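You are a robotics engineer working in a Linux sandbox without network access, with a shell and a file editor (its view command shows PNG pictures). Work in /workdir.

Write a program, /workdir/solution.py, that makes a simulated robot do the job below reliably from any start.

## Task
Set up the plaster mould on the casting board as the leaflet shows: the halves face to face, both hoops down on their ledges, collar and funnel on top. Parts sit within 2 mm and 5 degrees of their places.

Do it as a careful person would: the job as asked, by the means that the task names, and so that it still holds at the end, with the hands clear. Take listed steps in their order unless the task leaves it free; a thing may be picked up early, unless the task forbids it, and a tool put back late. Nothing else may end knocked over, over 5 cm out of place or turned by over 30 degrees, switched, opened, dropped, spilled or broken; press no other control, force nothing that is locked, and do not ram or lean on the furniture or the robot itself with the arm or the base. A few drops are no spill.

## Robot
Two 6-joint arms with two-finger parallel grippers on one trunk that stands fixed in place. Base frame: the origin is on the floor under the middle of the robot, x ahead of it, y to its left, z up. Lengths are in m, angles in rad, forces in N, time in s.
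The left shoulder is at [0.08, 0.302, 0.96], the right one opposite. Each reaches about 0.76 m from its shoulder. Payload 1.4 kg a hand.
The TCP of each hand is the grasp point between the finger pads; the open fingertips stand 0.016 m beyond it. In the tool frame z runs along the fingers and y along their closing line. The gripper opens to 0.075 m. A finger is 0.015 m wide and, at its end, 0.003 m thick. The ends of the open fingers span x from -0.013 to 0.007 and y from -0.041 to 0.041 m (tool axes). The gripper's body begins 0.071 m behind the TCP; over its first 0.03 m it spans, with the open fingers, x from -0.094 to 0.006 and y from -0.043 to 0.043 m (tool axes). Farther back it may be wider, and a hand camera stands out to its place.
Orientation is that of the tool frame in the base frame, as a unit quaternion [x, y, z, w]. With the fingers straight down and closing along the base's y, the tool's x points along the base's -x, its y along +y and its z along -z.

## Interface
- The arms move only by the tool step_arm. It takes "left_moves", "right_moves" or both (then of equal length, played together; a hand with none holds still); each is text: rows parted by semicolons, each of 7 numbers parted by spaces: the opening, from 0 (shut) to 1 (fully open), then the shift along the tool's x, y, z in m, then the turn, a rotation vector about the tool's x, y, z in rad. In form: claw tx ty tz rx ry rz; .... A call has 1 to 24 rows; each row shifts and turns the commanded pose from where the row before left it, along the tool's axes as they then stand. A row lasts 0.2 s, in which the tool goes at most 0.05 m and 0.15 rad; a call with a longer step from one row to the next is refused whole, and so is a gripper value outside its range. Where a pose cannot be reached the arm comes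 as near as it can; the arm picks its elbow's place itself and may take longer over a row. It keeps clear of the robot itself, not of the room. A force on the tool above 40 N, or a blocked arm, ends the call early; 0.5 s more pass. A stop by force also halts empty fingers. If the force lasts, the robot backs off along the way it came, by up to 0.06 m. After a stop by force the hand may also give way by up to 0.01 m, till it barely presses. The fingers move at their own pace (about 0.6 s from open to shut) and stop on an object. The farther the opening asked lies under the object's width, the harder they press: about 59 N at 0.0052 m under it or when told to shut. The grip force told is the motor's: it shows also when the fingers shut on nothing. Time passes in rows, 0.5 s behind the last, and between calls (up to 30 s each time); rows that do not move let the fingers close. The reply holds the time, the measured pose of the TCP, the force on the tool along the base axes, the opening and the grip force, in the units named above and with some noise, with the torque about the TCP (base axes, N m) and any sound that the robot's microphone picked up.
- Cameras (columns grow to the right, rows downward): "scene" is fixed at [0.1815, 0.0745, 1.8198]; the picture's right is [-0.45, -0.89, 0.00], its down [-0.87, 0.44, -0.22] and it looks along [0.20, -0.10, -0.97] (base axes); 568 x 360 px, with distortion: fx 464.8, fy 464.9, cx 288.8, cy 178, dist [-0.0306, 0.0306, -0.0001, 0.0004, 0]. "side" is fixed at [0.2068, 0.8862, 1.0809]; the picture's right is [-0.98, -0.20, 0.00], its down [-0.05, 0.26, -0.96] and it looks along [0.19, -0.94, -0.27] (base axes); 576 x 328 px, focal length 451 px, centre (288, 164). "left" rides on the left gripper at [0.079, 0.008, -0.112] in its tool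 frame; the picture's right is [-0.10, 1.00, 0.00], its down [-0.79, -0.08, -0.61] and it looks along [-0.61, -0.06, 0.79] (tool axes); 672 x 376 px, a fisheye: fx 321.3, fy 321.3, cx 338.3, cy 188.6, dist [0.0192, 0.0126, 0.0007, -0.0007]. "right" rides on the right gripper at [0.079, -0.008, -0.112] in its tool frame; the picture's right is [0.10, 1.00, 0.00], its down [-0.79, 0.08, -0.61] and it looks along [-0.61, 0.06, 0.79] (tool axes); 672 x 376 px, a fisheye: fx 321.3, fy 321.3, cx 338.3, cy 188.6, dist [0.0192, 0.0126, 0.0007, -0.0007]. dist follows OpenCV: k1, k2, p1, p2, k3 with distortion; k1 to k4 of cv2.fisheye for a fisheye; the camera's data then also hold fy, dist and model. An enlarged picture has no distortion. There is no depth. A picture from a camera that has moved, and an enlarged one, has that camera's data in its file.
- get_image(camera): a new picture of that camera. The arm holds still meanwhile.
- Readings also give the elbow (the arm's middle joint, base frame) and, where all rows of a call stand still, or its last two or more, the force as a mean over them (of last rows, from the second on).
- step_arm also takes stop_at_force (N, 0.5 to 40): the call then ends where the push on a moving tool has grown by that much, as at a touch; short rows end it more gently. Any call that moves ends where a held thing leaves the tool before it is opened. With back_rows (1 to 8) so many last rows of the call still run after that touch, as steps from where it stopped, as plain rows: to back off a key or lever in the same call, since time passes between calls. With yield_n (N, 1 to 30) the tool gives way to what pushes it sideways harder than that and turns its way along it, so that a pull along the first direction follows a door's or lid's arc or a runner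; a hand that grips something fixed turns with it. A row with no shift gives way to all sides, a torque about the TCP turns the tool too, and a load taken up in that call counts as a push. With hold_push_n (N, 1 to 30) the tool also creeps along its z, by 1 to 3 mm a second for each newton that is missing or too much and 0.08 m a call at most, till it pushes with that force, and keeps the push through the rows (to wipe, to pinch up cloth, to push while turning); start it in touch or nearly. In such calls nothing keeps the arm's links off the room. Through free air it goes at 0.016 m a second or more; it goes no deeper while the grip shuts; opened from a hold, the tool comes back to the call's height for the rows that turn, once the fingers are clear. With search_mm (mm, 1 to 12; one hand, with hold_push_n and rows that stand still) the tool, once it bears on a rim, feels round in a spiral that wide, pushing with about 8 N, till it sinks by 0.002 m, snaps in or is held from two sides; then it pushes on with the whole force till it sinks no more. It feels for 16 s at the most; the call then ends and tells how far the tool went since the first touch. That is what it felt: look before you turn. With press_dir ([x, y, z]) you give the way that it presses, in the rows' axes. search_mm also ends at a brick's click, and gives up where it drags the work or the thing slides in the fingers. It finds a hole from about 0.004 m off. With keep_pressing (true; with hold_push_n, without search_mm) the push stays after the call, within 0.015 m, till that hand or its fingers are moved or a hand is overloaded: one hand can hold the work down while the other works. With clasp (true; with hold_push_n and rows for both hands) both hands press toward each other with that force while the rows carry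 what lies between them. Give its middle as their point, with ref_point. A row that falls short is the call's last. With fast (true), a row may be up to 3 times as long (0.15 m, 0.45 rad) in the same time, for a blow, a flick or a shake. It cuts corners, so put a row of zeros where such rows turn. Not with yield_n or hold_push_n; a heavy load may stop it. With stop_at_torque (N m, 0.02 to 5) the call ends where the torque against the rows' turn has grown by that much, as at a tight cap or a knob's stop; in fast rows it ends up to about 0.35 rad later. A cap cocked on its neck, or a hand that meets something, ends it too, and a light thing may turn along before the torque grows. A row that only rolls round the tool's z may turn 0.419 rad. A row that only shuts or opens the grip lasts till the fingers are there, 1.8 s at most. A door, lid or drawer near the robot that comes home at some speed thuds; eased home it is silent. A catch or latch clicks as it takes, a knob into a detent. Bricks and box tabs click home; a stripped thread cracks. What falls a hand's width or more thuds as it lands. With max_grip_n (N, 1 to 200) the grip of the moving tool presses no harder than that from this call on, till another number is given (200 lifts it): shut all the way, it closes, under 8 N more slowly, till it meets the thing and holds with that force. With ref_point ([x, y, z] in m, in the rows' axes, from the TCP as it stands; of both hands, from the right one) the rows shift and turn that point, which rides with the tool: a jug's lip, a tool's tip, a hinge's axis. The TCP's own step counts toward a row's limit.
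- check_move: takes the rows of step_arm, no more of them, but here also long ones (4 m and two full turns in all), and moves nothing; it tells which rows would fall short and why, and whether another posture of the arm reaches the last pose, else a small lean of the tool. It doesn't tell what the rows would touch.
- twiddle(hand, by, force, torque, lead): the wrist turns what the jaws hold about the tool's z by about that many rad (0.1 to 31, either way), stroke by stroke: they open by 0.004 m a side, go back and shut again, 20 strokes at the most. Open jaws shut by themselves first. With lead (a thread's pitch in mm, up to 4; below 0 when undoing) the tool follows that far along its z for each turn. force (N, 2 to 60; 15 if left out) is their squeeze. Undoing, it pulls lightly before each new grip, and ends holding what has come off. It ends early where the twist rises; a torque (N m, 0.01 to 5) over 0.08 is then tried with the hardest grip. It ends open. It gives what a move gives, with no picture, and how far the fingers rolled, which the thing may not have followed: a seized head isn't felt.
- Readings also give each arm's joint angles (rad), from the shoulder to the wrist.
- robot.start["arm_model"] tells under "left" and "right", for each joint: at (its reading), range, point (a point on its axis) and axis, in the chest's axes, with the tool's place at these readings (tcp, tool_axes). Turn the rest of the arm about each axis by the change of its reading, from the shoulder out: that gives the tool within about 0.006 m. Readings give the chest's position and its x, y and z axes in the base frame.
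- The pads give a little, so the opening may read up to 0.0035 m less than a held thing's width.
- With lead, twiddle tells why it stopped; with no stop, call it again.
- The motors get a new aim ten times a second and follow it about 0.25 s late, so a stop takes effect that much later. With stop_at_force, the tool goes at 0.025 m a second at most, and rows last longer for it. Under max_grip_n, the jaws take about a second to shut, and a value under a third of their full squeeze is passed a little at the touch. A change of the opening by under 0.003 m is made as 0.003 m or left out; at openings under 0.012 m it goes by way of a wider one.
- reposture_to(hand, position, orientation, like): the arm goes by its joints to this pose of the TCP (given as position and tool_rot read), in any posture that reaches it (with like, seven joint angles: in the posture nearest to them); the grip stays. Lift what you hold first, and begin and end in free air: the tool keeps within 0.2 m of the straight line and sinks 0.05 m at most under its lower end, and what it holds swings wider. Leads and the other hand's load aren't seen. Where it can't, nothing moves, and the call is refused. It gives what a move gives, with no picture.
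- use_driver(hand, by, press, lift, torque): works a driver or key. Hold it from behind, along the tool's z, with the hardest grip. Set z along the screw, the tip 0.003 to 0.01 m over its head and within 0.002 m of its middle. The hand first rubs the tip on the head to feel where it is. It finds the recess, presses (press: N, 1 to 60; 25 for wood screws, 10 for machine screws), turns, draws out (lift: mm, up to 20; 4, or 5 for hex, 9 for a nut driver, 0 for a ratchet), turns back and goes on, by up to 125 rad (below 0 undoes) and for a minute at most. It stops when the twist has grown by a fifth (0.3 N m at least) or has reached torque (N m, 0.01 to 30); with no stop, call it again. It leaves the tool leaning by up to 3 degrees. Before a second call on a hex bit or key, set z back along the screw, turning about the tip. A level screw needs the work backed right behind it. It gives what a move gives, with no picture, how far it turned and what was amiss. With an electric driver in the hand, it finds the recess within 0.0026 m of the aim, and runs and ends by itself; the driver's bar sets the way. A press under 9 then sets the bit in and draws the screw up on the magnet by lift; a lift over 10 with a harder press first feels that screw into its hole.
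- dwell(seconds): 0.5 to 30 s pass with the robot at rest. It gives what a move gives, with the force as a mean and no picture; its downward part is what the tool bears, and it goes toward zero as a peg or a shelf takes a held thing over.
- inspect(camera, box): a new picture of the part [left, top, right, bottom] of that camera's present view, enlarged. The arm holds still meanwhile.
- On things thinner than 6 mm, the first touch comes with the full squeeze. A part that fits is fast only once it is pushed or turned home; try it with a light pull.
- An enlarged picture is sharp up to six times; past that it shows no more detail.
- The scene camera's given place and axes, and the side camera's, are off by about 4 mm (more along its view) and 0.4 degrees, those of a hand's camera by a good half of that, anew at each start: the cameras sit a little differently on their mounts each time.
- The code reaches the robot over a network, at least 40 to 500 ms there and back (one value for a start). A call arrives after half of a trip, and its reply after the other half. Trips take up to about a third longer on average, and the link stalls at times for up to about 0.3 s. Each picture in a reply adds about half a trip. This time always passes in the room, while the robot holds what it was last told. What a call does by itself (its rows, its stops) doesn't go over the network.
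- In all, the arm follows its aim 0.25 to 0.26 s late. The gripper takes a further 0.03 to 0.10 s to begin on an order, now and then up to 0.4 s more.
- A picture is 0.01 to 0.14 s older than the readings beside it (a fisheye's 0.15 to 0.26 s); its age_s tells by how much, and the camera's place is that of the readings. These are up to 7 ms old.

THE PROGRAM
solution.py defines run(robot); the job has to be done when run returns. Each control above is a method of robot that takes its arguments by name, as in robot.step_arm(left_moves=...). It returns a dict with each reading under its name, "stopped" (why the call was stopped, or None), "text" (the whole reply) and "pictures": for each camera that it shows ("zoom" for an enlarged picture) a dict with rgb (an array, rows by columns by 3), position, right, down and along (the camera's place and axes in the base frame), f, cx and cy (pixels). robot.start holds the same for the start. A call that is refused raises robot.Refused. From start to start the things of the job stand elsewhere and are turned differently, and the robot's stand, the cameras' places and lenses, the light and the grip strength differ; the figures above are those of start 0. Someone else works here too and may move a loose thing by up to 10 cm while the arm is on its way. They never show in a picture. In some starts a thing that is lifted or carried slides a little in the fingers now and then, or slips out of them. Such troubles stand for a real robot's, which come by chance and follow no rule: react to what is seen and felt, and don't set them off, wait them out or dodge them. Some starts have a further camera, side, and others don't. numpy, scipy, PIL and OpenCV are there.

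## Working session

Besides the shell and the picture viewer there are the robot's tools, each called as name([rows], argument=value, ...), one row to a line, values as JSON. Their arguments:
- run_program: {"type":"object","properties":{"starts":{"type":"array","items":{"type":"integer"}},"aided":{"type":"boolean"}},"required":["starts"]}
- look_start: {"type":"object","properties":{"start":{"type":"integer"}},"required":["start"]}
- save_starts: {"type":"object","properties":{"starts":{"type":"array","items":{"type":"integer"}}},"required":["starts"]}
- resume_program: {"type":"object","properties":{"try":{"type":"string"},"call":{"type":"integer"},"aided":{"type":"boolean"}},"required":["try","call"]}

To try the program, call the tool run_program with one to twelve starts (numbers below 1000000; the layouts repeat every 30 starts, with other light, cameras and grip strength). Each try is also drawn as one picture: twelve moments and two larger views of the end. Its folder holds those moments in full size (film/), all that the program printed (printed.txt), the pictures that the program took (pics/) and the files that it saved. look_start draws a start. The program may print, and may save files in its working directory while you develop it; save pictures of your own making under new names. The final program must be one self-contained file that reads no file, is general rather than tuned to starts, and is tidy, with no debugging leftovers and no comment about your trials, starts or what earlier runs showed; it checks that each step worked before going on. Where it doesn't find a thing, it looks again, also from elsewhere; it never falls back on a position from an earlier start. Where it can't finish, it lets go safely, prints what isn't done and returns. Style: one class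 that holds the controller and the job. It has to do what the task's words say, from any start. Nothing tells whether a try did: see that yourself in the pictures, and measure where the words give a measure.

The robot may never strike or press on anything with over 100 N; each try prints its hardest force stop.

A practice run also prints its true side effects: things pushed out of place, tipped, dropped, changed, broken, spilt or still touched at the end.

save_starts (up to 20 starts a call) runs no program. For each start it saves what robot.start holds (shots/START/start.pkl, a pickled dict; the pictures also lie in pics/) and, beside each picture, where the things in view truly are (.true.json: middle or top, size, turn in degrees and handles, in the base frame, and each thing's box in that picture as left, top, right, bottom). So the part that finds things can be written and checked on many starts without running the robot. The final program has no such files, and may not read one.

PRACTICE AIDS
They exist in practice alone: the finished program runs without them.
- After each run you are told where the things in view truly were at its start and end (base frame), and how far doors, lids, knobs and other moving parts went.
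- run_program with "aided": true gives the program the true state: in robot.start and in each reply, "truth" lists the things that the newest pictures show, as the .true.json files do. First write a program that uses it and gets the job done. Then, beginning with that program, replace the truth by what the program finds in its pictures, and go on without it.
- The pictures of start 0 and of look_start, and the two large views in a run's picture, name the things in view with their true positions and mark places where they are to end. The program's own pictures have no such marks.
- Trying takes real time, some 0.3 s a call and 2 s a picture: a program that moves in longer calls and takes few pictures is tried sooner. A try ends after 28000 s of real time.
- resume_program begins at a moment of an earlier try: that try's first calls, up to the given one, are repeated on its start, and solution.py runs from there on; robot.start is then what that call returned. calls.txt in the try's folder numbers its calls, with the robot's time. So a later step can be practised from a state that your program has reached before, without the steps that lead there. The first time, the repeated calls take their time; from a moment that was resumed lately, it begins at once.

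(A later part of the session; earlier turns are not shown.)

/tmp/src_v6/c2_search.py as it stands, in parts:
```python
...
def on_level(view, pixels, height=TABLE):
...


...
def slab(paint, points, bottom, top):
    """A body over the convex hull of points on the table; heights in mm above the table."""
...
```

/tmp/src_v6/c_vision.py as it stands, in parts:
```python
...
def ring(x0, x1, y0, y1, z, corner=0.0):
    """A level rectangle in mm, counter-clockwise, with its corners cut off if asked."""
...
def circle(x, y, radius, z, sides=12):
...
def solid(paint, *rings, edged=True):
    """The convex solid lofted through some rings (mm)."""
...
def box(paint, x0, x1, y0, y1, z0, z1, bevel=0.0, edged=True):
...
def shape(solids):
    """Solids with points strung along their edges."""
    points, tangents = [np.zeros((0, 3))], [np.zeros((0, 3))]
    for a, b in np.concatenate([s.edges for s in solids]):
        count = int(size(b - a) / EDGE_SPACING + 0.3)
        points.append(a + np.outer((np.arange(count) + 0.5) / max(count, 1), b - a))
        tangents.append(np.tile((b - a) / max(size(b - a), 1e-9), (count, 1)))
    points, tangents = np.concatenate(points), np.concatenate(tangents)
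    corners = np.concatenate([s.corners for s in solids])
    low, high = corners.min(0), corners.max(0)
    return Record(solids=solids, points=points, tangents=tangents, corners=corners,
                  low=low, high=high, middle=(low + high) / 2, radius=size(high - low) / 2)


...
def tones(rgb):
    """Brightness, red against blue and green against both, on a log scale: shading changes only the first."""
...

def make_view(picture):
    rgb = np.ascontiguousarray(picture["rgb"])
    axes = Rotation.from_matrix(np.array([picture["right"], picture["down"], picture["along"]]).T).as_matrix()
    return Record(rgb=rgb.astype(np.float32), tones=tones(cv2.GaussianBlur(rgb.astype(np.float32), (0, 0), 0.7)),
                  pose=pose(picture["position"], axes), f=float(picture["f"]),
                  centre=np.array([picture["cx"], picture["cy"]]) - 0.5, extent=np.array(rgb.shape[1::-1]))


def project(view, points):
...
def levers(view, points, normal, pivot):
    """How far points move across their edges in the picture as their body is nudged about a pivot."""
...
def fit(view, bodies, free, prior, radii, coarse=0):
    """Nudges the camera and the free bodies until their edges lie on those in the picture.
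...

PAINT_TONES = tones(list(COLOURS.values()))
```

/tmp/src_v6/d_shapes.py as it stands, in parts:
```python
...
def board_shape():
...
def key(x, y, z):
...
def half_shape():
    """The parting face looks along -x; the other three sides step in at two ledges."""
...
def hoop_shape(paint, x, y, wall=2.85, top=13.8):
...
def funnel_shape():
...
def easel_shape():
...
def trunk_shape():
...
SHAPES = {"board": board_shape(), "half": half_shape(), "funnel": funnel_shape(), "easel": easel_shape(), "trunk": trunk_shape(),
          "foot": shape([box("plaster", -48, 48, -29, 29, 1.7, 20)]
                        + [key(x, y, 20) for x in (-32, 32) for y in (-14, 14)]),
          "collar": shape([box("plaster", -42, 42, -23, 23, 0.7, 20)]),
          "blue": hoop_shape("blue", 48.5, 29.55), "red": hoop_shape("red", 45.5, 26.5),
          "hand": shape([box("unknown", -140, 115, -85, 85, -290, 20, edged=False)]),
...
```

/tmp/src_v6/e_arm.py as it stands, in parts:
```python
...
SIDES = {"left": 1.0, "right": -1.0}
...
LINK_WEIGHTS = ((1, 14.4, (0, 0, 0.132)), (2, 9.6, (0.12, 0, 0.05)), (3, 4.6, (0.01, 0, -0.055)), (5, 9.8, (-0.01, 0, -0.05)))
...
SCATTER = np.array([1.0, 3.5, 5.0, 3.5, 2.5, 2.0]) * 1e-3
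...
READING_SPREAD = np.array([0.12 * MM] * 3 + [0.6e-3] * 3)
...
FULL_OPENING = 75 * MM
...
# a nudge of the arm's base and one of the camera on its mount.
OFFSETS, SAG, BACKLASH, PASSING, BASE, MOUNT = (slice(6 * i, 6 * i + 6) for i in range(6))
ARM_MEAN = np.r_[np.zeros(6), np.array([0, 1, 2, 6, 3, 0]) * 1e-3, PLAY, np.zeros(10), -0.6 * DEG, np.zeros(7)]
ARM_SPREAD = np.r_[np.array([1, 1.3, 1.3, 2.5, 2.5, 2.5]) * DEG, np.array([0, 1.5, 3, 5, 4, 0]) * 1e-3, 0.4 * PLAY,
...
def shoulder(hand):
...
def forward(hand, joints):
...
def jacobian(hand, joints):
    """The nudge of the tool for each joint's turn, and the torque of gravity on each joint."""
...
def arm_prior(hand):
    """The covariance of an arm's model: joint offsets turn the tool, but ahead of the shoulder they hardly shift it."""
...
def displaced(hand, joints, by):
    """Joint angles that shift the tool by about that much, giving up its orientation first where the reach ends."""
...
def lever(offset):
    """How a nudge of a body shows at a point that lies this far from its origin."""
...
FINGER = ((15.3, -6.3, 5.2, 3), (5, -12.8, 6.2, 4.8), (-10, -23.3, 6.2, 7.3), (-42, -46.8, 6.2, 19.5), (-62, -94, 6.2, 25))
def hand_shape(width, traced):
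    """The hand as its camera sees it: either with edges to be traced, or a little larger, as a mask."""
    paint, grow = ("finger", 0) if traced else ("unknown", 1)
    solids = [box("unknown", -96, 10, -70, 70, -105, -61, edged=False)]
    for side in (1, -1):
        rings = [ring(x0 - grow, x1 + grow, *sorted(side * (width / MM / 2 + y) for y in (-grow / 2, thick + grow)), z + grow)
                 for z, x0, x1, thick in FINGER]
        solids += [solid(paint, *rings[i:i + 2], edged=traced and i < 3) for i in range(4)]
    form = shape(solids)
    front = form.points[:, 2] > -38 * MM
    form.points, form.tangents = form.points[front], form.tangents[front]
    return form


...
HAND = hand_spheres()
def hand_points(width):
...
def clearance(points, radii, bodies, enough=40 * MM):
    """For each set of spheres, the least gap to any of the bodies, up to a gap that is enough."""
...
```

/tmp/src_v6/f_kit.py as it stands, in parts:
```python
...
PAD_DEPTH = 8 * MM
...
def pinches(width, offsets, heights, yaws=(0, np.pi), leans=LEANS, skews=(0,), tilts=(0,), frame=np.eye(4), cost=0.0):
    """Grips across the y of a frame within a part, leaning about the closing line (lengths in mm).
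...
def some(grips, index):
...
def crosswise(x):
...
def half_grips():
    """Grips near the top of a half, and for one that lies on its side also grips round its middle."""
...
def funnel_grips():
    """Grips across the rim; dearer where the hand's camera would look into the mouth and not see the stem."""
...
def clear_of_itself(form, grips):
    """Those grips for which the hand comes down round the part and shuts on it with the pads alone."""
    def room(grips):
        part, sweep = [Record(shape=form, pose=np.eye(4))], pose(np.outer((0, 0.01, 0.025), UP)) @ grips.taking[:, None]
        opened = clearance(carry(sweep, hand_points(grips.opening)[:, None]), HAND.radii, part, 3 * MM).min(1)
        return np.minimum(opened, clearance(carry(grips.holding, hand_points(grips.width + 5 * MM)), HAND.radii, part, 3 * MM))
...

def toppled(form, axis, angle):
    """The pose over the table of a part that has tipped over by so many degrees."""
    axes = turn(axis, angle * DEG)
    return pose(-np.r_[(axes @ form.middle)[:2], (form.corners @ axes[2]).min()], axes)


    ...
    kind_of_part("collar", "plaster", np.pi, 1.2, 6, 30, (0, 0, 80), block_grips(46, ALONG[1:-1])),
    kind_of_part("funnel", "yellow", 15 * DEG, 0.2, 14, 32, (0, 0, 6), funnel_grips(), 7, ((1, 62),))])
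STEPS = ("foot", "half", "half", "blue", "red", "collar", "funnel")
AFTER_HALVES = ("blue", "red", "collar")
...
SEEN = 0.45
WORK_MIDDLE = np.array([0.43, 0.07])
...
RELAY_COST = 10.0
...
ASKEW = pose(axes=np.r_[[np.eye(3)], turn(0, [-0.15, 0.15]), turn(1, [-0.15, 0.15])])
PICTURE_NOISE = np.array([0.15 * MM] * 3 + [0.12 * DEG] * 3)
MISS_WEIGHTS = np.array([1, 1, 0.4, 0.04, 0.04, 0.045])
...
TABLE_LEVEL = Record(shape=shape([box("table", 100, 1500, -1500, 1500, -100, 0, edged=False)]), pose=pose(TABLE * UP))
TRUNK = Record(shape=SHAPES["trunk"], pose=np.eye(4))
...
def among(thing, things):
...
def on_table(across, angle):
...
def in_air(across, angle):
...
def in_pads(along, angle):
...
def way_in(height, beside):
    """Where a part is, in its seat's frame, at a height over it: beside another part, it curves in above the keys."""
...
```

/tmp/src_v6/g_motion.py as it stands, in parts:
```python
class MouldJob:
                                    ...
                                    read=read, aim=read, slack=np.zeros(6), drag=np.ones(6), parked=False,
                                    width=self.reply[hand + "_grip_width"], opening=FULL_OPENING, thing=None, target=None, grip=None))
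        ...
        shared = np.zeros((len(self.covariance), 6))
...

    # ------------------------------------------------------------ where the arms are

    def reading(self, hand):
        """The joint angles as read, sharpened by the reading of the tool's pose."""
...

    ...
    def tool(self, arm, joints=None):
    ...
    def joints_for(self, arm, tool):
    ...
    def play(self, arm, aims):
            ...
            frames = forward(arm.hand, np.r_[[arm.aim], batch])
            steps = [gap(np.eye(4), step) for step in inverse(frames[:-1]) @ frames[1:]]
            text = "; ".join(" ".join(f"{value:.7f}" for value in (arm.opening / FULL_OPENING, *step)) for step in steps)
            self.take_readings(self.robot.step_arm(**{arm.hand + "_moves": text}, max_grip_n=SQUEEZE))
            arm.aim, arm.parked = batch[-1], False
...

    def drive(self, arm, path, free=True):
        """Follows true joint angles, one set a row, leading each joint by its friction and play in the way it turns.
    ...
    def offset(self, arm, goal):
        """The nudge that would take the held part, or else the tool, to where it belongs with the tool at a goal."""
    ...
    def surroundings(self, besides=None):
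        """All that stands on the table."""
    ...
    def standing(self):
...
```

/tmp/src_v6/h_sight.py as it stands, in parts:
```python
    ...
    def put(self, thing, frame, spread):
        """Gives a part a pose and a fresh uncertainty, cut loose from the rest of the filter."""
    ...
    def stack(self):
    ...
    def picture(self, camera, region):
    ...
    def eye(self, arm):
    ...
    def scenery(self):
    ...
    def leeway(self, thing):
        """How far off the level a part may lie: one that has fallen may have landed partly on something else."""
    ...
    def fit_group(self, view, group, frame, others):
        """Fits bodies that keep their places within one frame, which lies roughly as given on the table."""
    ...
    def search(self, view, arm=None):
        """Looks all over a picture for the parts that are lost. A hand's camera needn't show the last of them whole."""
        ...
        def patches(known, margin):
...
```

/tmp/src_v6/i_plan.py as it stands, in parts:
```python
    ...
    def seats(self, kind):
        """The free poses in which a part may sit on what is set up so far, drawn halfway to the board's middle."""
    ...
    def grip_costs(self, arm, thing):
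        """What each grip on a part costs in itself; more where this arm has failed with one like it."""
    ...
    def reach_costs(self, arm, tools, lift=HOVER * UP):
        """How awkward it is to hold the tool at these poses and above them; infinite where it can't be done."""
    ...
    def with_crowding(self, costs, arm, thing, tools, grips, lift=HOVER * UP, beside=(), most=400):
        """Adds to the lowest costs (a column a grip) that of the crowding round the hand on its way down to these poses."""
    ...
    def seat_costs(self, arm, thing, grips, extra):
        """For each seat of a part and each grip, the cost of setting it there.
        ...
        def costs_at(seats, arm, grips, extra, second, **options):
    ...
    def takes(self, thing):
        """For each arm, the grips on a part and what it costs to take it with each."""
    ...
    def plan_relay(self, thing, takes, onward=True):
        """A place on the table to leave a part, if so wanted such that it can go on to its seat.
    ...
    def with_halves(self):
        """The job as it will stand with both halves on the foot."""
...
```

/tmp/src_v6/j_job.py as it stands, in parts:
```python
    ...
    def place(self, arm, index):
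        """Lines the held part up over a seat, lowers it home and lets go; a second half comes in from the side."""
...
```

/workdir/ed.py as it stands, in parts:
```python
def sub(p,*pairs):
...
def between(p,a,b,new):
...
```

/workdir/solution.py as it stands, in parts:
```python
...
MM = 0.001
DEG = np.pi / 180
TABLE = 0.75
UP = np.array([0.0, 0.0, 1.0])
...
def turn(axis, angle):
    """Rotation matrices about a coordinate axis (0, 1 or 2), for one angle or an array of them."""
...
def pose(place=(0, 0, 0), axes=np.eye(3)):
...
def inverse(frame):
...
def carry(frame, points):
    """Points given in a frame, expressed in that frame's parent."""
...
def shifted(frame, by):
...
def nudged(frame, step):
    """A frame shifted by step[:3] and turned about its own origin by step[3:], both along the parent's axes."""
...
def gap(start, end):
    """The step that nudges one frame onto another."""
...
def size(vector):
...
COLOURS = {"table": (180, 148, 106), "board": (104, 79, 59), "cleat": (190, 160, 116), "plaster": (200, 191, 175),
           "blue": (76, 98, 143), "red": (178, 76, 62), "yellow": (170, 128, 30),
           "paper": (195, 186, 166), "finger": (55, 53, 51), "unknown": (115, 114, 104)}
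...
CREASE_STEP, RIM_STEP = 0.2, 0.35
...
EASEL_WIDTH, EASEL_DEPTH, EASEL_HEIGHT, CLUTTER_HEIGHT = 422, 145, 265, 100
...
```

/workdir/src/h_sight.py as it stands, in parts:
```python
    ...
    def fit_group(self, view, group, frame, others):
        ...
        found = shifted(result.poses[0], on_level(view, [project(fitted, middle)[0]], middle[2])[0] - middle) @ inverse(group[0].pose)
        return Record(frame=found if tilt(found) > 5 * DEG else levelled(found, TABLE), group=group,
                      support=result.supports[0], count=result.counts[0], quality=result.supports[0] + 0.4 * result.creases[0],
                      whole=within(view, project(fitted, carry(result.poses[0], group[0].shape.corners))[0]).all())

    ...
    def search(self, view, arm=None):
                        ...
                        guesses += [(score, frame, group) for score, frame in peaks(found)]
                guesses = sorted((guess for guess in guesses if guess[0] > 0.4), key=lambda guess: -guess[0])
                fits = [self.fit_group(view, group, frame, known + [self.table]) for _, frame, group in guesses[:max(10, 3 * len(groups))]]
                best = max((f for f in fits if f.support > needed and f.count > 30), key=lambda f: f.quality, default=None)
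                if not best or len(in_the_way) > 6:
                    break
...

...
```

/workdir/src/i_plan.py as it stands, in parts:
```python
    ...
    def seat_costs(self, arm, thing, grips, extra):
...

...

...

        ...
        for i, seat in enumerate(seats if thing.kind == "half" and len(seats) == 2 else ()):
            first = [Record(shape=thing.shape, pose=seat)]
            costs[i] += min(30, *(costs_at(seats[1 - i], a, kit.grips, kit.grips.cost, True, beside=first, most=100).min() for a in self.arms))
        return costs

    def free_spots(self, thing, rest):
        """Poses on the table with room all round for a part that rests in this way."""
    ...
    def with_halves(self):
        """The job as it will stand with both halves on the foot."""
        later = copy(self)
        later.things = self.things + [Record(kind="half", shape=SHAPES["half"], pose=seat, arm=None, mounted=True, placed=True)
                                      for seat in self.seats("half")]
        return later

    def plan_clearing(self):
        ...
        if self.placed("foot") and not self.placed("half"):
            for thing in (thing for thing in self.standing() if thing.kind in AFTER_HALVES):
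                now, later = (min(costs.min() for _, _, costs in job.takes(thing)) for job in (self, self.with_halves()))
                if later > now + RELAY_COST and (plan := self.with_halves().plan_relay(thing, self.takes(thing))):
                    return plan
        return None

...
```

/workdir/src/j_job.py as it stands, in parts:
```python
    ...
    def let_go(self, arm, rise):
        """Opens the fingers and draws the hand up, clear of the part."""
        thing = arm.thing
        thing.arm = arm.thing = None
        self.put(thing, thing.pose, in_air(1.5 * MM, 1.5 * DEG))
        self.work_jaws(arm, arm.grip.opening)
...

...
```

```bash
cd /workdir && grep -n '.\{121,\}' src/[a-j]*.py | sed 's/^src\///' | cut -c1-175
```

```text
c2_search.py:29:        cv2.fillConvexPoly(canvas, cv2.convexHull(np.round(pixels * 8).astype(np.int32)), 1 if paint in (None, own) else 2, shift=3)
c2_search.py:76:            share, pixels = cv2.GaussianBlur(mask.astype(np.float32), (0, 0), blur), project(view, carry(frames, points))[0]
c2_search.py:91:    """Slides the silhouette of a group of bodies over a patch of the evidence; gives a score and a pose for each yaw."""
c2_search.py:100:    window = cv2.warpAffine(evidence, np.c_[np.eye(2), slide - low], tuple(int(n) for n in high - low + 2 * slide), borderValue=0.5)
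c_vision.py:30:    edges = np.r_[np.stack([rings, onward], 2).reshape(-1, 2, 3), np.stack([rings[:-1], rings[1:]], 2).reshape(-1, 2, 3)]
c_vision.py:32:                  edges=edges if edged else edges[:0], middle=middle, radius=np.linalg.norm(corners - middle, axis=1).max())
c_vision.py:153:    change = np.where(outline[:, None], change, np.outer(np.where(crease, np.sign(rise) * CREASE_STEP, RIM_STEP), [1, 0, 0]))
c_vision.py:183:    """Some of the expected edges, and their pixels after the turn, scaling and shift that best lays them on those seen."""
c_vision.py:227:            rows = np.c_[-levers(view, points, normal, view.pose[:3, 3]), levers(view, points, normal, body.pose[:3, 3])]
c_vision.py:233:    """The share of a body's edges that was found; less if those that would show a shift in some direction are missing."""
c_vision.py:235:    seen, expected = pushes[found].T @ pushes[found] + 5 * share * np.eye(3), weights * pushes.T @ pushes + 5 * np.eye(3)
d_shapes.py:53:SHAPES = {"board": board_shape(), "half": half_shape(), "funnel": funnel_shape(), "easel": easel_shape(), "trunk": trunk_shape(),
e_arm.py:13:LINK_WEIGHTS = ((1, 14.4, (0, 0, 0.132)), (2, 9.6, (0.12, 0, 0.05)), (3, 4.6, (0.01, 0, -0.055)), (5, 9.8, (-0.01, 0, -0.05)))
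e_arm.py:27:                   np.array([1.5, 1.5, 1.5, 2, 2, 2]) * 1e-3, [2.5 * MM] * 3, [0.4 * DEG] * 3, [2.5 * MM] * 3, [0.25 * DEG] * 3]
e_arm.py:75:    torques = sum(-weight * np.cross(axes, carry(frames[link], np.array([centre])) - origins)[:, 2] * (np.arange(6) <= link)
e_arm.py:115:FINGER = ((15.3, -6.3, 5.2, 3), (5, -12.8, 6.2, 4.8), (-10, -23.3, 6.2, 7.3), (-42, -46.8, 6.2, 19.5), (-62, -94, 6.2, 25))
e_arm.py:123:        rings = [ring(x0 - grow, x1 + grow, *sorted(side * (width / MM / 2 + y) for y in (-grow / 2, thick + grow)), z + grow)
f_kit.py:24:    taking, holding = (frame @ pose(pads - PAD_DEPTH * a[:, :, 2], a) for a in (turn(2, skew) @ turn(0, slant) @ axes, axes))
f_kit.py:27:                  cost=cost + ((offset - np.median(offsets)) / 25) ** 2 + (height - min(heights)) / 12 + (skew / (4 * DEG)) ** 2 + (slant / (2 * DEG)) ** 2)
f_kit.py:48:    ends = [pinches(2.85, (-12, 0, 12), (12, 14.5), frame=crosswise(side * (length - 2.85) / 2), cost=4) for side in (1, -1)]
f_kit.py:74:        return np.minimum(opened, clearance(carry(grips.holding, hand_points(grips.width + 5 * MM)), HAND.radii, part, 3 * MM))
f_kit.py:75:    return some(grips, np.concatenate([room(some(grips, slice(i, i + 200))) for i in range(0, len(grips.cost), 200)]) > 2.4 * MM)
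f_kit.py:88:    return name, Record(paint=paint, period=period, weight=weight, entry=entry * MM, rise=rise * MM, seat=np.array(seat) * MM,
f_kit.py:96:    kind_of_part("half", "plaster", 2 * np.pi, 2.4, 6, 40, (24, 0, 20), half_grips(), 0, ((1, -90), (1, 95), (0, -95), (0, 95))),
f_kit.py:103:SEARCH_ORDER = ((("board",), 0.55), (("yellow",), 0.42), (("blue",), 0.55), (("red",), 0.55), (("plaster", "unknown"), 0.6))
g_motion.py:10:        self.things = [Record(kind=kind, shape=SHAPES[kind], slot=slice(6 * i, 6 * i + 6), pose=None, rest=np.eye(4), arm=None,
g_motion.py:18:            self.arms.append(Record(hand=hand, slot=slice(first, first + len(ARM_MEAN)), model=ARM_MEAN.copy(), mount=None,
g_motion.py:20:                                    width=self.reply[hand + "_grip_width"], opening=FULL_OPENING, thing=None, target=None, grip=None))
g_motion.py:24:            shared[arm.slot][BASE] = lever(shoulder(arm.hand) - [*WORK_MIDDLE, TABLE]) * [7 * MM, 7 * MM, 3 * MM, 0, 0, 0.5 * DEG]
g_motion.py:33:        rates, miss = jacobian(hand, joints)[0] / READING_SPREAD[:, None], gap(forward(hand, joints), tool) / READING_SPREAD
g_motion.py:94:        return max(arm.grip.width - 4.5 * MM, 0.3 * arm.grip.width) < arm.width < arm.grip.width + 2.5 * MM + 0.025 * arm.grip.twist
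g_motion.py:107:            text = "; ".join(" ".join(f"{value:.7f}" for value in (arm.opening / FULL_OPENING, *step)) for step in steps)
g_motion.py:136:            arm.aim = arm.aim - 0.4 * np.where(way != 0, lack, (lack + np.sign(lack) * friction) * (np.abs(lack) > SCATTER))
g_motion.py:144:        path = self.joints_for(arm, np.array([nudged(start, step * share) for share in np.arange(1, count + 1) / count]))
g_motion.py:165:        """A short move toward a pose with only those joints that gain more than they scatter; False if there are none."""
g_motion.py:174:        self.drive(arm, np.linspace(joints, joints + move, int(size(self.offset(arm, goal)[:3]) / (3 * MM)) + 2)[1:], free)
g_motion.py:207:        return self.clutter + [self.easel] * bool(self.easel) + [thing for thing in self.standing() if thing is not besides]
g_motion.py:228:                by = max(TABLE + max(level, floor) - place[2], 0) * UP + toward * min(inward / size(toward), 1 - 0.22 / size(toward))
h_sight.py:58:        """Fits some parts, or else the fingers, in a hand camera's picture, with the filter's uncertainty as the prior."""
h_sight.py:63:        bodies, rates, free = [Record(shape=hand_shape(arm.width, not subjects), pose=tool)], [eye_rates, tool_rates], [0]
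h_sight.py:116:        thing, spread = arm.thing, in_pads(5 * MM, 4 * DEG) + in_air(0.7 * MM, DEG) + in_air(0.005, 0.25) * arm.grip.twist
h_sight.py:151:        """A part that should have shown in the last look but didn't. The stack moves as a whole or loses what is on top."""
h_sight.py:157:        suspects = (thing for thing in self.standing() if thing.count >= 60 and thing.alarms < 2 and not among(thing, firm))
h_sight.py:183:        """For each way in which a part that is sought may rest, the bodies that go with it, in its frame on the table."""
h_sight.py:184:        riders = [Record(shape=rider.shape, pose=rider.on_board, thing=rider) for rider in self.stack()[1:] if thing is self.board]
h_sight.py:198:        results = [fit(view, bodies + others, list(range(len(bodies))), motion @ motion.T + np.diag(noise ** 2), (12, 7, 4, 3), coarse)
h_sight.py:203:        found = shifted(result.poses[0], on_level(view, [project(fitted, middle)[0]], middle[2])[0] - middle) @ inverse(group[0].pose)
h_sight.py:205:                      support=result.supports[0], count=result.counts[0], quality=result.supports[0] + 0.4 * result.creases[0],
h_sight.py:238:                fits = [self.fit_group(view, group, frame, known + [self.table]) for _, frame, group in guesses[:max(10, 3 * len(groups))]]
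h_sight.py:239:                best = max((f for f in fits if f.support > needed and f.count > 30), key=lambda f: f.quality, default=None)
h_sight.py:267:                corners = (np.array([patch.min(0), patch.max(0)]) - overview.centre) * whole["f"] / overview.f + [whole["cx"], whole["cy"]]
h_sight.py:269:                self.search(self.picture("scene", np.clip([corners.mean(0) - half, corners.mean(0) + half], 0, extent).ravel()))
h_sight.py:270:        self.clutter = [slab("unknown", on_level(overview, patch), 0, CLUTTER_HEIGHT) for patch in patches(self.standing(), 10)]
h_sight.py:273:        """Finds the parts with the arms out of the way; what the scene camera misses is sought with the hands' cameras."""
h_sight.py:291:        room = clearance(carry(tools, hand_points(FULL_OPENING)), HAND.radii, self.surroundings() + [TRUNK, TABLE_LEVEL])
h_sight.py:304:        for guesses, spread, needed in (([seat, released], in_air(1.2 * MM, 1.2 * DEG), SEEN), (caught, in_air(4 * MM, 5 * DEG), 0.7)):
i_plan.py:18:        return np.array([seat for seat in seats if all(size(gap(seat, taken)[:3]) > 20 * MM for taken in self.placed(kind))])
i_plan.py:31:        lean, stretch = np.arctan2(-tools[..., 2, 0], -tools[..., 2, 2]), 1 / np.maximum(np.sin(low[..., 2] - 0.24), 0.1) ** 2 - 1
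i_plan.py:36:        """Adds to the lowest costs (a column a grip) that of the crowding round the hand on its way down to these poses."""
i_plan.py:40:            sweep = pose(np.linspace(0, np.broadcast_to(lift, (*costs.shape, 3))[chosen], 4, axis=1)) @ tools[chosen][:, None]
i_plan.py:47:            out[chosen] = np.where((tight > 1.5 * MM - slack) & (loose > 3 * MM - slack), costs[chosen] + crowding, np.inf)
i_plan.py:61:            lifts, hidden = seats[..., None, :3, :3] @ way_in(kit.rise, second), second * (grips.holding[:, 0, 0] < -0.3)
i_plan.py:68:            costs[i] += min(30, *(costs_at(seats[1 - i], a, kit.grips, kit.grips.cost, True, beside=first, most=100).min() for a in self.arms))
i_plan.py:82:        return [(arm, grips, self.hold_costs(arm, thing, thing.pose @ grips.taking, grips, self.grip_costs(arm, thing))) for arm in self.arms]
i_plan.py:85:        """Plans for a few of these spots at which some way of each stage (arm, grips, tool poses, costs) can be done."""
i_plan.py:94:            options = [(arm, held, self.hold_costs(arm, thing, spot @ frames, held, costs, most=100)) for arm, held, frames, costs in ways]
i_plan.py:118:            stages.append([(arm, grips, grips.taking, self.seat_costs(arm, thing, grips, self.grip_costs(arm, thing)).min(0))
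i_plan.py:128:        later.things = self.things + [Record(kind="half", shape=SHAPES["half"], pose=seat, arm=None, mounted=True, placed=True)
i_plan.py:136:                now, later = (min(costs.min() for _, _, costs in job.takes(thing)) for job in (self, self.with_halves()))
i_plan.py:142:        """Which part of a kind to take, with which arm and how: straight to its seat if possible, else by way of the table."""
i_plan.py:148:            costs = self.seat_costs(arm, thing, grips, self.grip_costs(arm, thing) + self.reach_costs(arm, tools)).min(0)
j_job.py:5:        """Goes to a pose that depends on what is seen, by way of a look from farther back while the arm is little known."""
j_job.py:56:        self.put(thing, self.tool(arm) @ in_hand, in_pads(MM, DEG) + in_air(0.5 * MM, 0.8 * DEG) + in_air(0.005, 0.25) * grip.twist)
j_job.py:86:        self.put(thing, shifted(spot, (thing.pose - spot)[:3, 3] * [1, 1, 0]), on_table(2 * MM, 3 * DEG) + self.leeway(thing) / 3)
j_job.py:90:        """Looks whether a part on the stack has gone home: from where these arms are, then from elsewhere till it shows."""
```

```bash
cd /workdir && (OMP_NUM_THREADS=1 python3 t_plan.py 2 6 13 22 | sed 's/ [0-9]*s$//' > /tmp/plan_before.txt; OMP_NUM_THREADS=1 python3 replay.py 033_start108 14 20 33 47 60 71 > /tmp/rep_before.txt; cat /tmp/rep_before.txt | cut -c1-150) && python3 - <<'E'
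from ed import *
sub('c2_search.py',
("""        cv2.fillConvexPoly(canvas, cv2.convexHull(np.round(pixels * 8).astype(np.int32)), 1 if paint in (None, own) else 2, shift=3)
""","""        outline = cv2.convexHull(np.round(pixels * 8).astype(np.int32))
        cv2.fillConvexPoly(canvas, outline, 1 if paint in (None, own) else 2, shift=3)
"""),
("""            share, pixels = cv2.GaussianBlur(mask.astype(np.float32), (0, 0), blur), project(view, carry(frames, points))[0]
""","""            share = cv2.GaussianBlur(mask.astype(np.float32), (0, 0), blur)
            pixels = project(view, carry(frames, points))[0]
"""),
("over a patch of the evidence; gives a score and a pose for each yaw.","over a patch of the evidence; gives a score and a pose a yaw."),
("""    window = cv2.warpAffine(evidence, np.c_[np.eye(2), slide - low], tuple(int(n) for n in high - low + 2 * slide), borderValue=0.5)
""","""    extent = tuple(int(n) for n in high - low + 2 * slide)
    window = cv2.warpAffine(evidence, np.c_[np.eye(2), slide - low], extent, borderValue=0.5)
"""))
sub('c_vision.py',
("""    edges = np.r_[np.stack([rings, onward], 2).reshape(-1, 2, 3), np.stack([rings[:-1], rings[1:]], 2).reshape(-1, 2, 3)]
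""","""    edges = np.r_[np.stack([rings, onward], 2), np.stack([rings[:-1], rings[1:]], 2)].reshape(-1, 2, 3)
"""),
("""                  edges=edges if edged else edges[:0], middle=middle, radius=np.linalg.norm(corners - middle, axis=1).max())
""","""                  edges=edges if edged else edges[:0], middle=middle,
                  radius=np.linalg.norm(corners - middle, axis=1).max())
"""),
("""    low, high = corners.min(0), corners.max(0)
    return Record(solids=solids, points=points, tangents=tangents, corners=corners,
                  low=low, high=high, middle=(low + high) / 2, radius=size(high - low) / 2)
""","""    middle = (corners.min(0) + corners.max(0)) / 2
    return Record(solids=solids, points=points, tangents=tangents, corners=corners, middle=middle)
"""),
("""    change = np.where(outline[:, None], change, np.outer(np.where(crease, np.sign(rise) * CREASE_STEP, RIM_STEP), [1, 0, 0]))
""","""    shading = np.where(crease, np.sign(rise) * CREASE_STEP, RIM_STEP)
    change = np.where(outline[:, None], change, np.outer(shading, [1, 0, 0]))
"""),
("Some of the expected edges, and their pixels after the turn, scaling and shift that best lays them on those seen.","Some expected edges, and their pixels after the turn, scaling and shift that best lays them on those seen."),
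("""            rows = np.c_[-levers(view, points, normal, view.pose[:3, 3]), levers(view, points, normal, body.pose[:3, 3])]
""","""            rows = np.c_[-levers(view, points, normal, view.pose[:3, 3]),
                         levers(view, points, normal, body.pose[:3, 3])]
"""),
("less if those that would show a shift in some direction are missing.","less if those that would show some one shift are missing."),
("""    seen, expected = pushes[found].T @ pushes[found] + 5 * share * np.eye(3), weights * pushes.T @ pushes + 5 * np.eye(3)
""","""    seen = pushes[found].T @ pushes[found] + 5 * share * np.eye(3)
    expected = weights * pushes.T @ pushes + 5 * np.eye(3)
"""),
("""

PAINT_TONES = tones(list(COLOURS.values()))
""",""),
("""def make_view(""","""PAINT_TONES = tones(list(COLOURS.values()))


def make_view("""))
between('d_shapes.py','SHAPES =',None,'''SHAPES = {
    "board": board_shape(),
    "foot": shape([box("plaster", -48, 48, -29, 29, 1.7, 20)] + [key(x, y, 20) for x in (-32, 32) for y in (-14, 14)]),
    "half": half_shape(),
    "blue": hoop_shape("blue", 48.5, 29.55),
    "red": hoop_shape("red", 45.5, 26.5),
    "collar": shape([box("plaster", -42, 42, -23, 23, 0.7, 20)]),
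    "funnel": funnel_shape(),
    "holder": shape([solid("table", circle(0, 0, 42, 0), circle(0, 0, 42, 21), edged=False)]),
    "easel": easel_shape(),
    "trunk": trunk_shape(),
    "hand": shape([box("unknown", -140, 115, -85, 85, -290, 20, edged=False)])}
''')
sub('e_arm.py',
("""LINK_WEIGHTS = ((1, 14.4, (0, 0, 0.132)), (2, 9.6, (0.12, 0, 0.05)), (3, 4.6, (0.01, 0, -0.055)), (5, 9.8, (-0.01, 0, -0.05)))
FRICTION, FRICTION_PER_TORQUE = np.array([3.3, 4.0, 1.5, 7.0, 5.0, 5.3]) * 1e-3, np.array([0, 1.1, 1.5, 0, 0, 0]) * 1e-3
""","""LINK_WEIGHTS = ((1, 14.4, (0, 0, 0.132)), (2, 9.6, (0.12, 0, 0.05)),
                (3, 4.6, (0.01, 0, -0.055)), (5, 9.8, (-0.01, 0, -0.05)))
FRICTION = np.array([3.3, 4.0, 1.5, 7.0, 5.0, 5.3]) * 1e-3
FRICTION_PER_TORQUE = np.array([0, 1.1, 1.5, 0, 0, 0]) * 1e-3
"""),
("""OFFSETS, SAG, BACKLASH, PASSING, BASE, MOUNT = (slice(6 * i, 6 * i + 6) for i in range(6))
""","""OFFSETS, PASSING, BASE, MOUNT = (slice(6 * i, 6 * i + 6) for i in (0, 3, 4, 5))
"""),
("""                   np.array([1.5, 1.5, 1.5, 2, 2, 2]) * 1e-3, [2.5 * MM] * 3, [0.4 * DEG] * 3, [2.5 * MM] * 3, [0.25 * DEG] * 3]
""","""                   np.repeat([1.5e-3, 2e-3, 2.5 * MM, 0.4 * DEG, 2.5 * MM, 0.25 * DEG], 3)]
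"""),
("""    torques = sum(-weight * np.cross(axes, carry(frames[link], np.array([centre])) - origins)[:, 2] * (np.arange(6) <= link)
                  for link, weight, centre in LINK_WEIGHTS)
""","""    torques = np.zeros(6)
    for link, weight, centre in LINK_WEIGHTS:
        arms = carry(frames[link], np.array([centre])) - origins
        torques[:link + 1] -= weight * np.cross(axes, arms)[:link + 1, 2]
"""),
("""(-10, -23.3, 6.2, 7.3), (-42""","""(-10, -23.3, 6.2, 7.3),
          (-42"""),
("""        rings = [ring(x0 - grow, x1 + grow, *sorted(side * (width / MM / 2 + y) for y in (-grow / 2, thick + grow)), z + grow)
                 for z, x0, x1, thick in FINGER]
""","""        rings = [ring(x0 - grow, x1 + grow, *sorted(side * (half + y) for y in (-grow / 2, thick + grow)), z + grow)
                 for z, x0, x1, thick in FINGER]
"""),
("""    solids = [box("unknown", -96, 10, -70, 70, -105, -61, edged=False)]
""","""    solids, half = [box("unknown", -96, 10, -70, 70, -105, -61, edged=False)], width / MM / 2
"""))
sub('f_kit.py',
("""    taking, holding = (frame @ pose(pads - PAD_DEPTH * a[:, :, 2], a) for a in (turn(2, skew) @ turn(0, slant) @ axes, axes))
""","""    twisted = turn(2, skew) @ turn(0, slant) @ axes
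    taking, holding = (frame @ pose(pads - PAD_DEPTH * a[:, :, 2], a) for a in (twisted, axes))
    off_centre = ((offset - np.median(offsets)) / 25) ** 2 + (height - min(heights)) / 12
"""),
("""cost=cost + ((offset - np.median(offsets)) / 25) ** 2 + (height - min(heights)) / 12 + (skew""","""cost=cost + off_centre + (skew"""),
("""    ends = [pinches(2.85, (-12, 0, 12), (12, 14.5), frame=crosswise(side * (length - 2.85) / 2), cost=4) for side in (1, -1)]
""",'''    """Grips across the whole hoop, and on the wall at either end."""
    ends = [pinches(2.85, (-12, 0, 12), (12, 14.5), frame=crosswise(side * (length - 2.85) / 2), cost=4)
            for side in (1, -1)]
'''))
between('f_kit.py','    def room(grips):','def toppled','''    part, rooms = [Record(shape=form, pose=np.eye(4))], []
    for first in range(0, len(grips.cost), 200):
        batch = some(grips, slice(first, first + 200))
        sweep = pose(np.outer((0, 0.01, 0.025), UP)) @ batch.taking[:, None]
        opened = clearance(carry(sweep, hand_points(batch.opening)[:, None]), HAND.radii, part, 3 * MM).min(1)
        shut = clearance(carry(batch.holding, hand_points(batch.width + 5 * MM)), HAND.radii, part, 3 * MM)
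        rooms.append(np.minimum(opened, shut))
    return some(grips, np.concatenate(rooms) > 2.4 * MM)


''')
sub('f_kit.py',
("""    return name, Record(paint=paint, period=period, weight=weight, entry=entry * MM, rise=rise * MM, seat=np.array(seat) * MM,
                        grips=grips and clear_of_itself(SHAPES[name], grips), rest=rest * MM,
""","""    return name, Record(paint=paint, period=period, weight=weight, entry=entry * MM, rise=rise * MM, rest=rest * MM,
                        seat=np.array(seat) * MM, grips=grips and clear_of_itself(SHAPES[name], grips),
"""),
("""half_grips(), 0, ((1, -90)""","""half_grips(),
                 falls=((1, -90)"""),
("""funnel_grips(), 7, ((1, 62),))""","""funnel_grips(), rest=7, falls=((1, 62),))"""),
("""(("red",), 0.55), (("plaster\"""","""(("red",), 0.55),
                (("plaster\""""))
between('g_motion.py','        self.things = [Record','    # ------------------------------------------------------------ where the arms','''        self.things = [Record(kind=kind, shape=SHAPES[kind], slot=slice(6 * i, 6 * i + 6), pose=None, rest=np.eye(4),
                              arm=None, mounted=False, placed=False, relayed=False, alarms=0, failures=[],
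                              count=0, support=0.0)
                       for i, kind in enumerate(("board", "holder") + STEPS)]
        self.board, self.holder = self.things[:2]
        self.table, self.easel, self.clutter, self.surveyed, self.fallen = None, None, [], False, set()
        self.arms = []
        for i, hand in enumerate(SIDES):
            first, read = 6 * len(self.things) + len(ARM_MEAN) * i, self.reading(hand)
            self.arms.append(Record(hand=hand, slot=slice(first, first + len(ARM_MEAN)), model=ARM_MEAN.copy(),
                                    mount=None, read=read, aim=read, slack=np.zeros(6), drag=np.ones(6), parked=False,
                                    width=self.reply[hand + "_grip_width"], opening=FULL_OPENING,
                                    thing=None, target=None, grip=None))
        self.covariance = block_diag(np.zeros((6 * len(self.things),) * 2), *(arm_prior(hand) for hand in SIDES))
        shared = np.zeros((len(self.covariance), 6))
        for arm in self.arms:
            shared[arm.slot][BASE] = lever(shoulder(arm.hand) - [*WORK_MIDDLE, TABLE]) * SCENE_SPREAD
        self.covariance += shared @ shared.T

''')
sub('f_kit.py',("""PICTURE_NOISE =""","""SCENE_SPREAD = np.array([7 * MM, 7 * MM, 3 * MM, 0, 0, 0.5 * DEG])
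PICTURE_NOISE ="""))
sub('g_motion.py',
("""        rates, miss = jacobian(hand, joints)[0] / READING_SPREAD[:, None], gap(forward(hand, joints), tool) / READING_SPREAD
""","""        rates = jacobian(hand, joints)[0] / READING_SPREAD[:, None]
        miss = gap(forward(hand, joints), tool) / READING_SPREAD
"""),
("""        return max(arm.grip.width - 4.5 * MM, 0.3 * arm.grip.width) < arm.width < arm.grip.width + 2.5 * MM + 0.025 * arm.grip.twist
""","""        width = arm.grip.width
        return max(width - 4.5 * MM, 0.3 * width) < arm.width < width + 2.5 * MM + 0.025 * arm.grip.twist
"""),
("""            steps = [gap(np.eye(4), step) for step in inverse(frames[:-1]) @ frames[1:]]
            text = "; ".join(" ".join(f"{value:.7f}" for value in (arm.opening / FULL_OPENING, *step)) for step in steps)
""","""            steps = [(arm.opening / FULL_OPENING, *gap(np.eye(4), step)) for step in inverse(frames[:-1]) @ frames[1:]]
            text = "; ".join(" ".join(f"{value:.7f}" for value in step) for step in steps)
"""),
("""            arm.aim = arm.aim - 0.4 * np.where(way != 0, lack, (lack + np.sign(lack) * friction) * (np.abs(lack) > SCATTER))
""","""            dragged = (lack + np.sign(lack) * friction) * (np.abs(lack) > SCATTER)
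            arm.aim = arm.aim - 0.4 * np.where(way != 0, lack, dragged)
"""),
("""        path = self.joints_for(arm, np.array([nudged(start, step * share) for share in np.arange(1, count + 1) / count]))
""","""        path = self.joints_for(arm, np.array([nudged(start, step * (row + 1) / count) for row in range(count)]))
"""),
("A short move toward a pose with only those joints that gain more than they scatter; False if there are none.","A short move toward a pose with those joints that gain more than they scatter; False if there are none."),
("""        self.drive(arm, np.linspace(joints, joints + move, int(size(self.offset(arm, goal)[:3]) / (3 * MM)) + 2)[1:], free)
""","""        count = int(size(self.offset(arm, goal)[:3]) / (3 * MM)) + 1
        self.drive(arm, np.linspace(joints, joints + move, count + 1)[1:], free)
"""),
("""        return self.clutter + [self.easel] * bool(self.easel) + [thing for thing in self.standing() if thing is not besides]
""","""        return self.clutter + self.scenery()[1:] + [thing for thing in self.standing() if thing is not besides]
"""),
("""                by = max(TABLE + max(level, floor) - place[2], 0) * UP + toward * min(inward / size(toward), 1 - 0.22 / size(toward))
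                return displaced(arm.hand, joints, by) if by[2] or inward else joints
""","""                up, share = max(TABLE + max(level, floor) - place[2], 0), min(inward, size(toward) - 0.22) / size(toward)
                return displaced(arm.hand, joints, up * UP + share * toward) if up or inward else joints
"""))
sub('h_sight.py',
("Fits some parts, or else the fingers, in a hand camera's picture, with the filter's uncertainty as the prior.","Fits some parts, or else the fingers, in a hand camera's picture; the filter gives the prior."),
("""        bodies, rates, free = [Record(shape=hand_shape(arm.width, not subjects), pose=tool)], [eye_rates, tool_rates], [0]
""","""        bodies = [Record(shape=hand_shape(arm.width, not subjects), pose=tool)]
        rates, free = [eye_rates, tool_rates], [0]
"""),
("""        thing, spread = arm.thing, in_pads(5 * MM, 4 * DEG) + in_air(0.7 * MM, DEG) + in_air(0.005, 0.25) * arm.grip.twist
""","""        thing = arm.thing
        spread = in_pads(5 * MM, 4 * DEG) + in_air(0.7 * MM, DEG) + in_air(0.005, 0.25) * arm.grip.twist
"""),
("A part that should have shown in the last look but didn't. The stack moves as a whole or loses what is on top.","A part that should have shown in the last look but didn't. The stack moves as a whole or loses its top."),
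("""        suspects = (thing for thing in self.standing() if thing.count >= 60 and thing.alarms < 2 and not among(thing, firm))
        return next((thing for thing in suspects if thing.support < 0.25), None)
""","""        suspects = (thing for thing in self.standing() if thing.count >= 60 and thing.support < 0.25)
        return next((thing for thing in suspects if thing.alarms < 2 and not among(thing, firm)), None)
"""),
("For each way in which a part that is sought may rest, the bodies that go with it, in its frame on the table.","For each way in which a lost part may rest, the bodies that go with it, in its frame on the table."),
("""        riders = [Record(shape=rider.shape, pose=rider.on_board, thing=rider) for rider in self.stack()[1:] if thing is self.board]
""","""        riders = [Record(shape=rider.shape, pose=rider.on_board, thing=rider)
                  for rider in self.stack()[1:] if thing is self.board]
"""),
("""        results = [fit(view, bodies + others, list(range(len(bodies))), motion @ motion.T + np.diag(noise ** 2), (12, 7, 4, 3), coarse)
                   for coarse in (0, 28)]
""","""        free, prior = list(range(len(bodies))), motion @ motion.T + np.diag(noise ** 2)
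        results = [fit(view, bodies + others, free, prior, (12, 7, 4, 3), coarse) for coarse in (0, 28)]
"""),
("""        found = shifted(result.poses[0], on_level(view, [project(fitted, middle)[0]], middle[2])[0] - middle) @ inverse(group[0].pose)
""","""        seen_at = on_level(view, [project(fitted, middle)[0]], middle[2])[0]
        found = shifted(result.poses[0], seen_at - middle) @ inverse(group[0].pose)
"""),
("""group=group,
                      support=result.supports[0], count=result.counts[0], quality=""","""group=group, count=result.counts[0],
                      support=result.supports[0], quality="""),
("""                guesses = sorted((guess for guess in guesses if guess[0] > 0.4), key=lambda guess: -guess[0])
                fits = [self.fit_group(view, group, frame, known + [self.table]) for _, frame, group in guesses[:max(10, 3 * len(groups))]]
                best = max((f for f in fits if f.support > needed and f.count > 30), key=lambda f: f.quality, default=None)
""","""                guesses.sort(key=lambda guess: -guess[0])
                fits = [self.fit_group(view, group, frame, known + [self.table])
                        for score, frame, group in guesses[:max(10, 3 * len(groups))] if score > 0.4]
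                good = [found for found in fits if found.support > needed and found.count > 30]
                best = max(good, key=lambda found: found.quality, default=None)
"""),
("""                corners = (np.array([patch.min(0), patch.max(0)]) - overview.centre) * whole["f"] / overview.f + [whole["cx"], whole["cy"]]
                half = np.maximum(np.ptp(corners, axis=0) / 2 + 14, 31)
                self.search(self.picture("scene", np.clip([corners.mean(0) - half, corners.mean(0) + half], 0, extent).ravel()))
        self.clutter = [slab("unknown", on_level(overview, patch), 0, CLUTTER_HEIGHT) for patch in patches(self.standing(), 10)]
""","""                corners = (np.array([patch.min(0), patch.max(0)]) - overview.centre) * whole["f"] / overview.f
                middle = corners.mean(0) + [whole["cx"], whole["cy"]]
                half = np.maximum(np.ptp(corners, axis=0) / 2 + 14, 31)
                self.search(self.picture("scene", np.clip([middle - half, middle + half], 0, extent).ravel()))
        self.clutter = [slab("unknown", on_level(overview, patch), 0, CLUTTER_HEIGHT)
                        for patch in patches(self.standing(), 10)]
"""),
("Finds the parts with the arms out of the way; what the scene camera misses is sought with the hands' cameras.","Finds the parts with the arms out of the way; what the scene camera misses, the hands' cameras seek."),
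("""        room = clearance(carry(tools, hand_points(FULL_OPENING)), HAND.radii, self.surroundings() + [TRUNK, TABLE_LEVEL])
""","""        bodies = self.surroundings() + [TRUNK, TABLE_LEVEL]
        room = clearance(carry(tools, hand_points(FULL_OPENING)), HAND.radii, bodies)
"""),
("""        for guesses, spread, needed in (([seat, released], in_air(1.2 * MM, 1.2 * DEG), SEEN), (caught, in_air(4 * MM, 5 * DEG), 0.7)):
""","""        for guesses, spread, needed in (([seat, released], in_air(1.2 * MM, 1.2 * DEG), SEEN),
                                        (caught, in_air(4 * MM, 5 * DEG), 0.7)):
"""))
sub('i_plan.py',
("""        return np.array([seat for seat in seats if all(size(gap(seat, taken)[:3]) > 20 * MM for taken in self.placed(kind))])
""","""        taken = self.placed(kind)
        return np.array([seat for seat in seats if all(size(gap(seat, other)[:3]) > 20 * MM for other in taken)])
"""),
("""        lean, stretch = np.arctan2(-tools[..., 2, 0], -tools[..., 2, 2]), 1 / np.maximum(np.sin(low[..., 2] - 0.24), 0.1) ** 2 - 1
""","""        lean = np.arctan2(-tools[..., 2, 0], -tools[..., 2, 2])
        stretch = 1 / np.maximum(np.sin(low[..., 2] - 0.24), 0.1) ** 2 - 1
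"""),
("Adds to the lowest costs (a column a grip) that of the crowding round the hand on its way down to these poses.","Adds to the lowest costs (a column a grip) that of what crowds the hand on its way down to these poses."),
("""            sweep = pose(np.linspace(0, np.broadcast_to(lift, (*costs.shape, 3))[chosen], 4, axis=1)) @ tools[chosen][:, None]
""","""            lifts = np.broadcast_to(lift, (*costs.shape, 3))[chosen]
            sweep = pose(np.linspace(0, lifts, 4, axis=1)) @ tools[chosen][:, None]
"""),
("""            out[chosen] = np.where((tight > 1.5 * MM - slack) & (loose > 3 * MM - slack), costs[chosen] + crowding, np.inf)
""","""            clear = (tight > 1.5 * MM - slack) & (loose > 3 * MM - slack)
            out[chosen] = np.where(clear, costs[chosen] + crowding, np.inf)
"""),
("""            lifts, hidden = seats[..., None, :3, :3] @ way_in(kit.rise, second), second * (grips.holding[:, 0, 0] < -0.3)
""","""            lifts = seats[..., None, :3, :3] @ way_in(kit.rise, second)
            hidden = second * (grips.holding[:, 0, 0] < -0.3)
"""),
("""            first = [Record(shape=thing.shape, pose=seat)]
            costs[i] += min(30, *(costs_at(seats[1 - i], a, kit.grips, kit.grips.cost, True, beside=first, most=100).min() for a in self.arms))
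""","""            first = [Record(shape=thing.shape, pose=seat)]
            later = [costs_at(seats[1 - i], either, kit.grips, kit.grips.cost, True, beside=first, most=100)
                     for either in self.arms]
            costs[i] += min(30, np.min(later))
"""),
("""self.grip_costs(arm, thing))) for arm in self.arms]
""","""self.grip_costs(arm, thing)))
                for arm in self.arms]
"""),
("Plans for a few of these spots at which some way of each stage (arm, grips, tool poses, costs) can be done.","Plans for a few of these spots at which some way (arm, grips, tool poses, costs) of each stage works."),
("""costs, most=100)) for arm, held, frames, costs in ways]
""","""costs, most=100))
                       for arm, held, frames, costs in ways]
"""),
("""            stages.append([(arm, grips, grips.taking, self.seat_costs(arm, thing, grips, self.grip_costs(arm, thing)).min(0))
                           for arm in self.arms])
""","""            seatings = [self.seat_costs(arm, thing, grips, self.grip_costs(arm, thing)).min(0) for arm in self.arms]
            stages.append([(arm, grips, grips.taking, costs) for arm, costs in zip(self.arms, seatings)])
"""),
("""        later = copy(self)
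        later.things = self.things + [Record(kind="half", shape=SHAPES["half"], pose=seat, arm=None, mounted=True, placed=True)
                                      for seat in self.seats("half")]
""","""        later = copy(self)
        later.things = self.things + [Record(kind="half", shape=SHAPES["half"], pose=seat, arm=None, mounted=True,
                                             placed=True) for seat in self.seats("half")]
"""),
("""            for thing in (thing for thing in self.standing() if thing.kind in AFTER_HALVES):
                now, later = (min(costs.min() for _, _, costs in job.takes(thing)) for job in (self, self.with_halves()))
                if later > now + RELAY_COST and (plan := self.with_halves().plan_relay(thing, self.takes(thing))):
""","""            ahead = self.with_halves()
            for thing in (thing for thing in self.standing() if thing.kind in AFTER_HALVES):
                now, later = (min(costs.min() for _, _, costs in job.takes(thing)) for job in (self, ahead))
                if later > now + RELAY_COST and (plan := ahead.plan_relay(thing, self.takes(thing))):
"""),
("Which part of a kind to take, with which arm and how: straight to its seat if possible, else by way of the table.","Which part of a kind to take, with which arm and how: straight to its seat, or else by way of the table."),
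("""            costs = self.seat_costs(arm, thing, grips, self.grip_costs(arm, thing) + self.reach_costs(arm, tools)).min(0)
            costs = self.with_crowding(costs, arm, thing, tools, grips)
""","""            costs = self.grip_costs(arm, thing) + self.reach_costs(arm, tools)
            costs = self.with_crowding(self.seat_costs(arm, thing, grips, costs).min(0), arm, thing, tools, grips)
"""))
sub('j_job.py',
("Goes to a pose that depends on what is seen, by way of a look from farther back while the arm is little known.","Goes to a pose that depends on what is seen; while the arm is little known, it looks from farther back."),
("""        self.put(thing, self.tool(arm) @ in_hand, in_pads(MM, DEG) + in_air(0.5 * MM, 0.8 * DEG) + in_air(0.005, 0.25) * grip.twist)
""","""        spread = in_pads(MM, DEG) + in_air(0.5 * MM, 0.8 * DEG) + in_air(0.005, 0.25) * grip.twist
        self.put(thing, self.tool(arm) @ in_hand, spread)
"""),
("""        self.put(thing, shifted(spot, (thing.pose - spot)[:3, 3] * [1, 1, 0]), on_table(2 * MM, 3 * DEG) + self.leeway(thing) / 3)
""","""        landed = shifted(spot, (thing.pose - spot)[:3, 3] * [1, 1, 0])
        self.put(thing, landed, on_table(2 * MM, 3 * DEG) + self.leeway(thing) / 3)
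"""),
("Looks whether a part on the stack has gone home: from where these arms are, then from elsewhere till it shows.","Looks whether a part on the stack has gone home: from where these arms are, then from elsewhere."))
E
sed -i 's/^\(from sol_v4 import \*\)/\1/' cal_fit.py; python3 build.py final; grep -n '.\{121,\}' solution.py; grep -n "\.radius" solution.py
OMP_NUM_THREADS=1 python3 t_plan.py 2 6 13 22 | sed 's/ [0-9]*s$//' | diff - /tmp/plan_before.txt && OMP_NUM_THREADS=1 python3 replay.py 033_start108 14 20 33 47 60 71 | diff - /tmp/rep_before.txt && echo same
```

```text
14 tool [ 0.33  0.85 -0.88  0.44  0.17  0.05] foot*:288/0.93 blue:323/0.99 slid [ 0.09  0.01 -0.   -0.12  0.19  0.07]
1902 lines
1150:                up, share = max(TABLE + max(level, floor) - place[2], 0), min(inward, size(toward) - 0.22) / size(toward)
1388:        return Record(frame=found if tilt(found) > 5 * DEG else levelled(found, TABLE), group=group, count=result.counts[0],
161:            near = np.flatnonzero(toward @ toward - np.maximum(local @ toward, 0) ** 2 < part.radius ** 2)
sameTraceback (most recent call last):
  File "/workdir/replay.py", line 43, in <module>
    j=Replay(sys.argv[1],int(n))
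  File "/workdir/replay.py", line 12, in __init__
    s=pickle.loads(zlib.decompress(open(f'{d}/s{n:03d}.pkz','rb').read()))
                                   ~~~~^^^^^^^^^^^^^^^^^^^^^^^^^^
FileNotFoundError: [Errno 2] No such file or directory: '/workdir/runs/033_start108/s020.pkz'
Traceback (most recent call last):
  File "/workdir/replay.py", line 43, in <module>
    j=Replay(sys.argv[1],int(n))
  File "/workdir/replay.py", line 12, in __init__
    s=pickle.loads(zlib.decompress(open(f'{d}/s{n:03d}.pkz','rb').read()))
                                   ~~~~^^^^^^^^^^^^^^^^^^^^^^^^^^
FileNotFoundError: [Errno 2] No such file or directory: '/workdir/runs/033_start108/s020.pkz'
```

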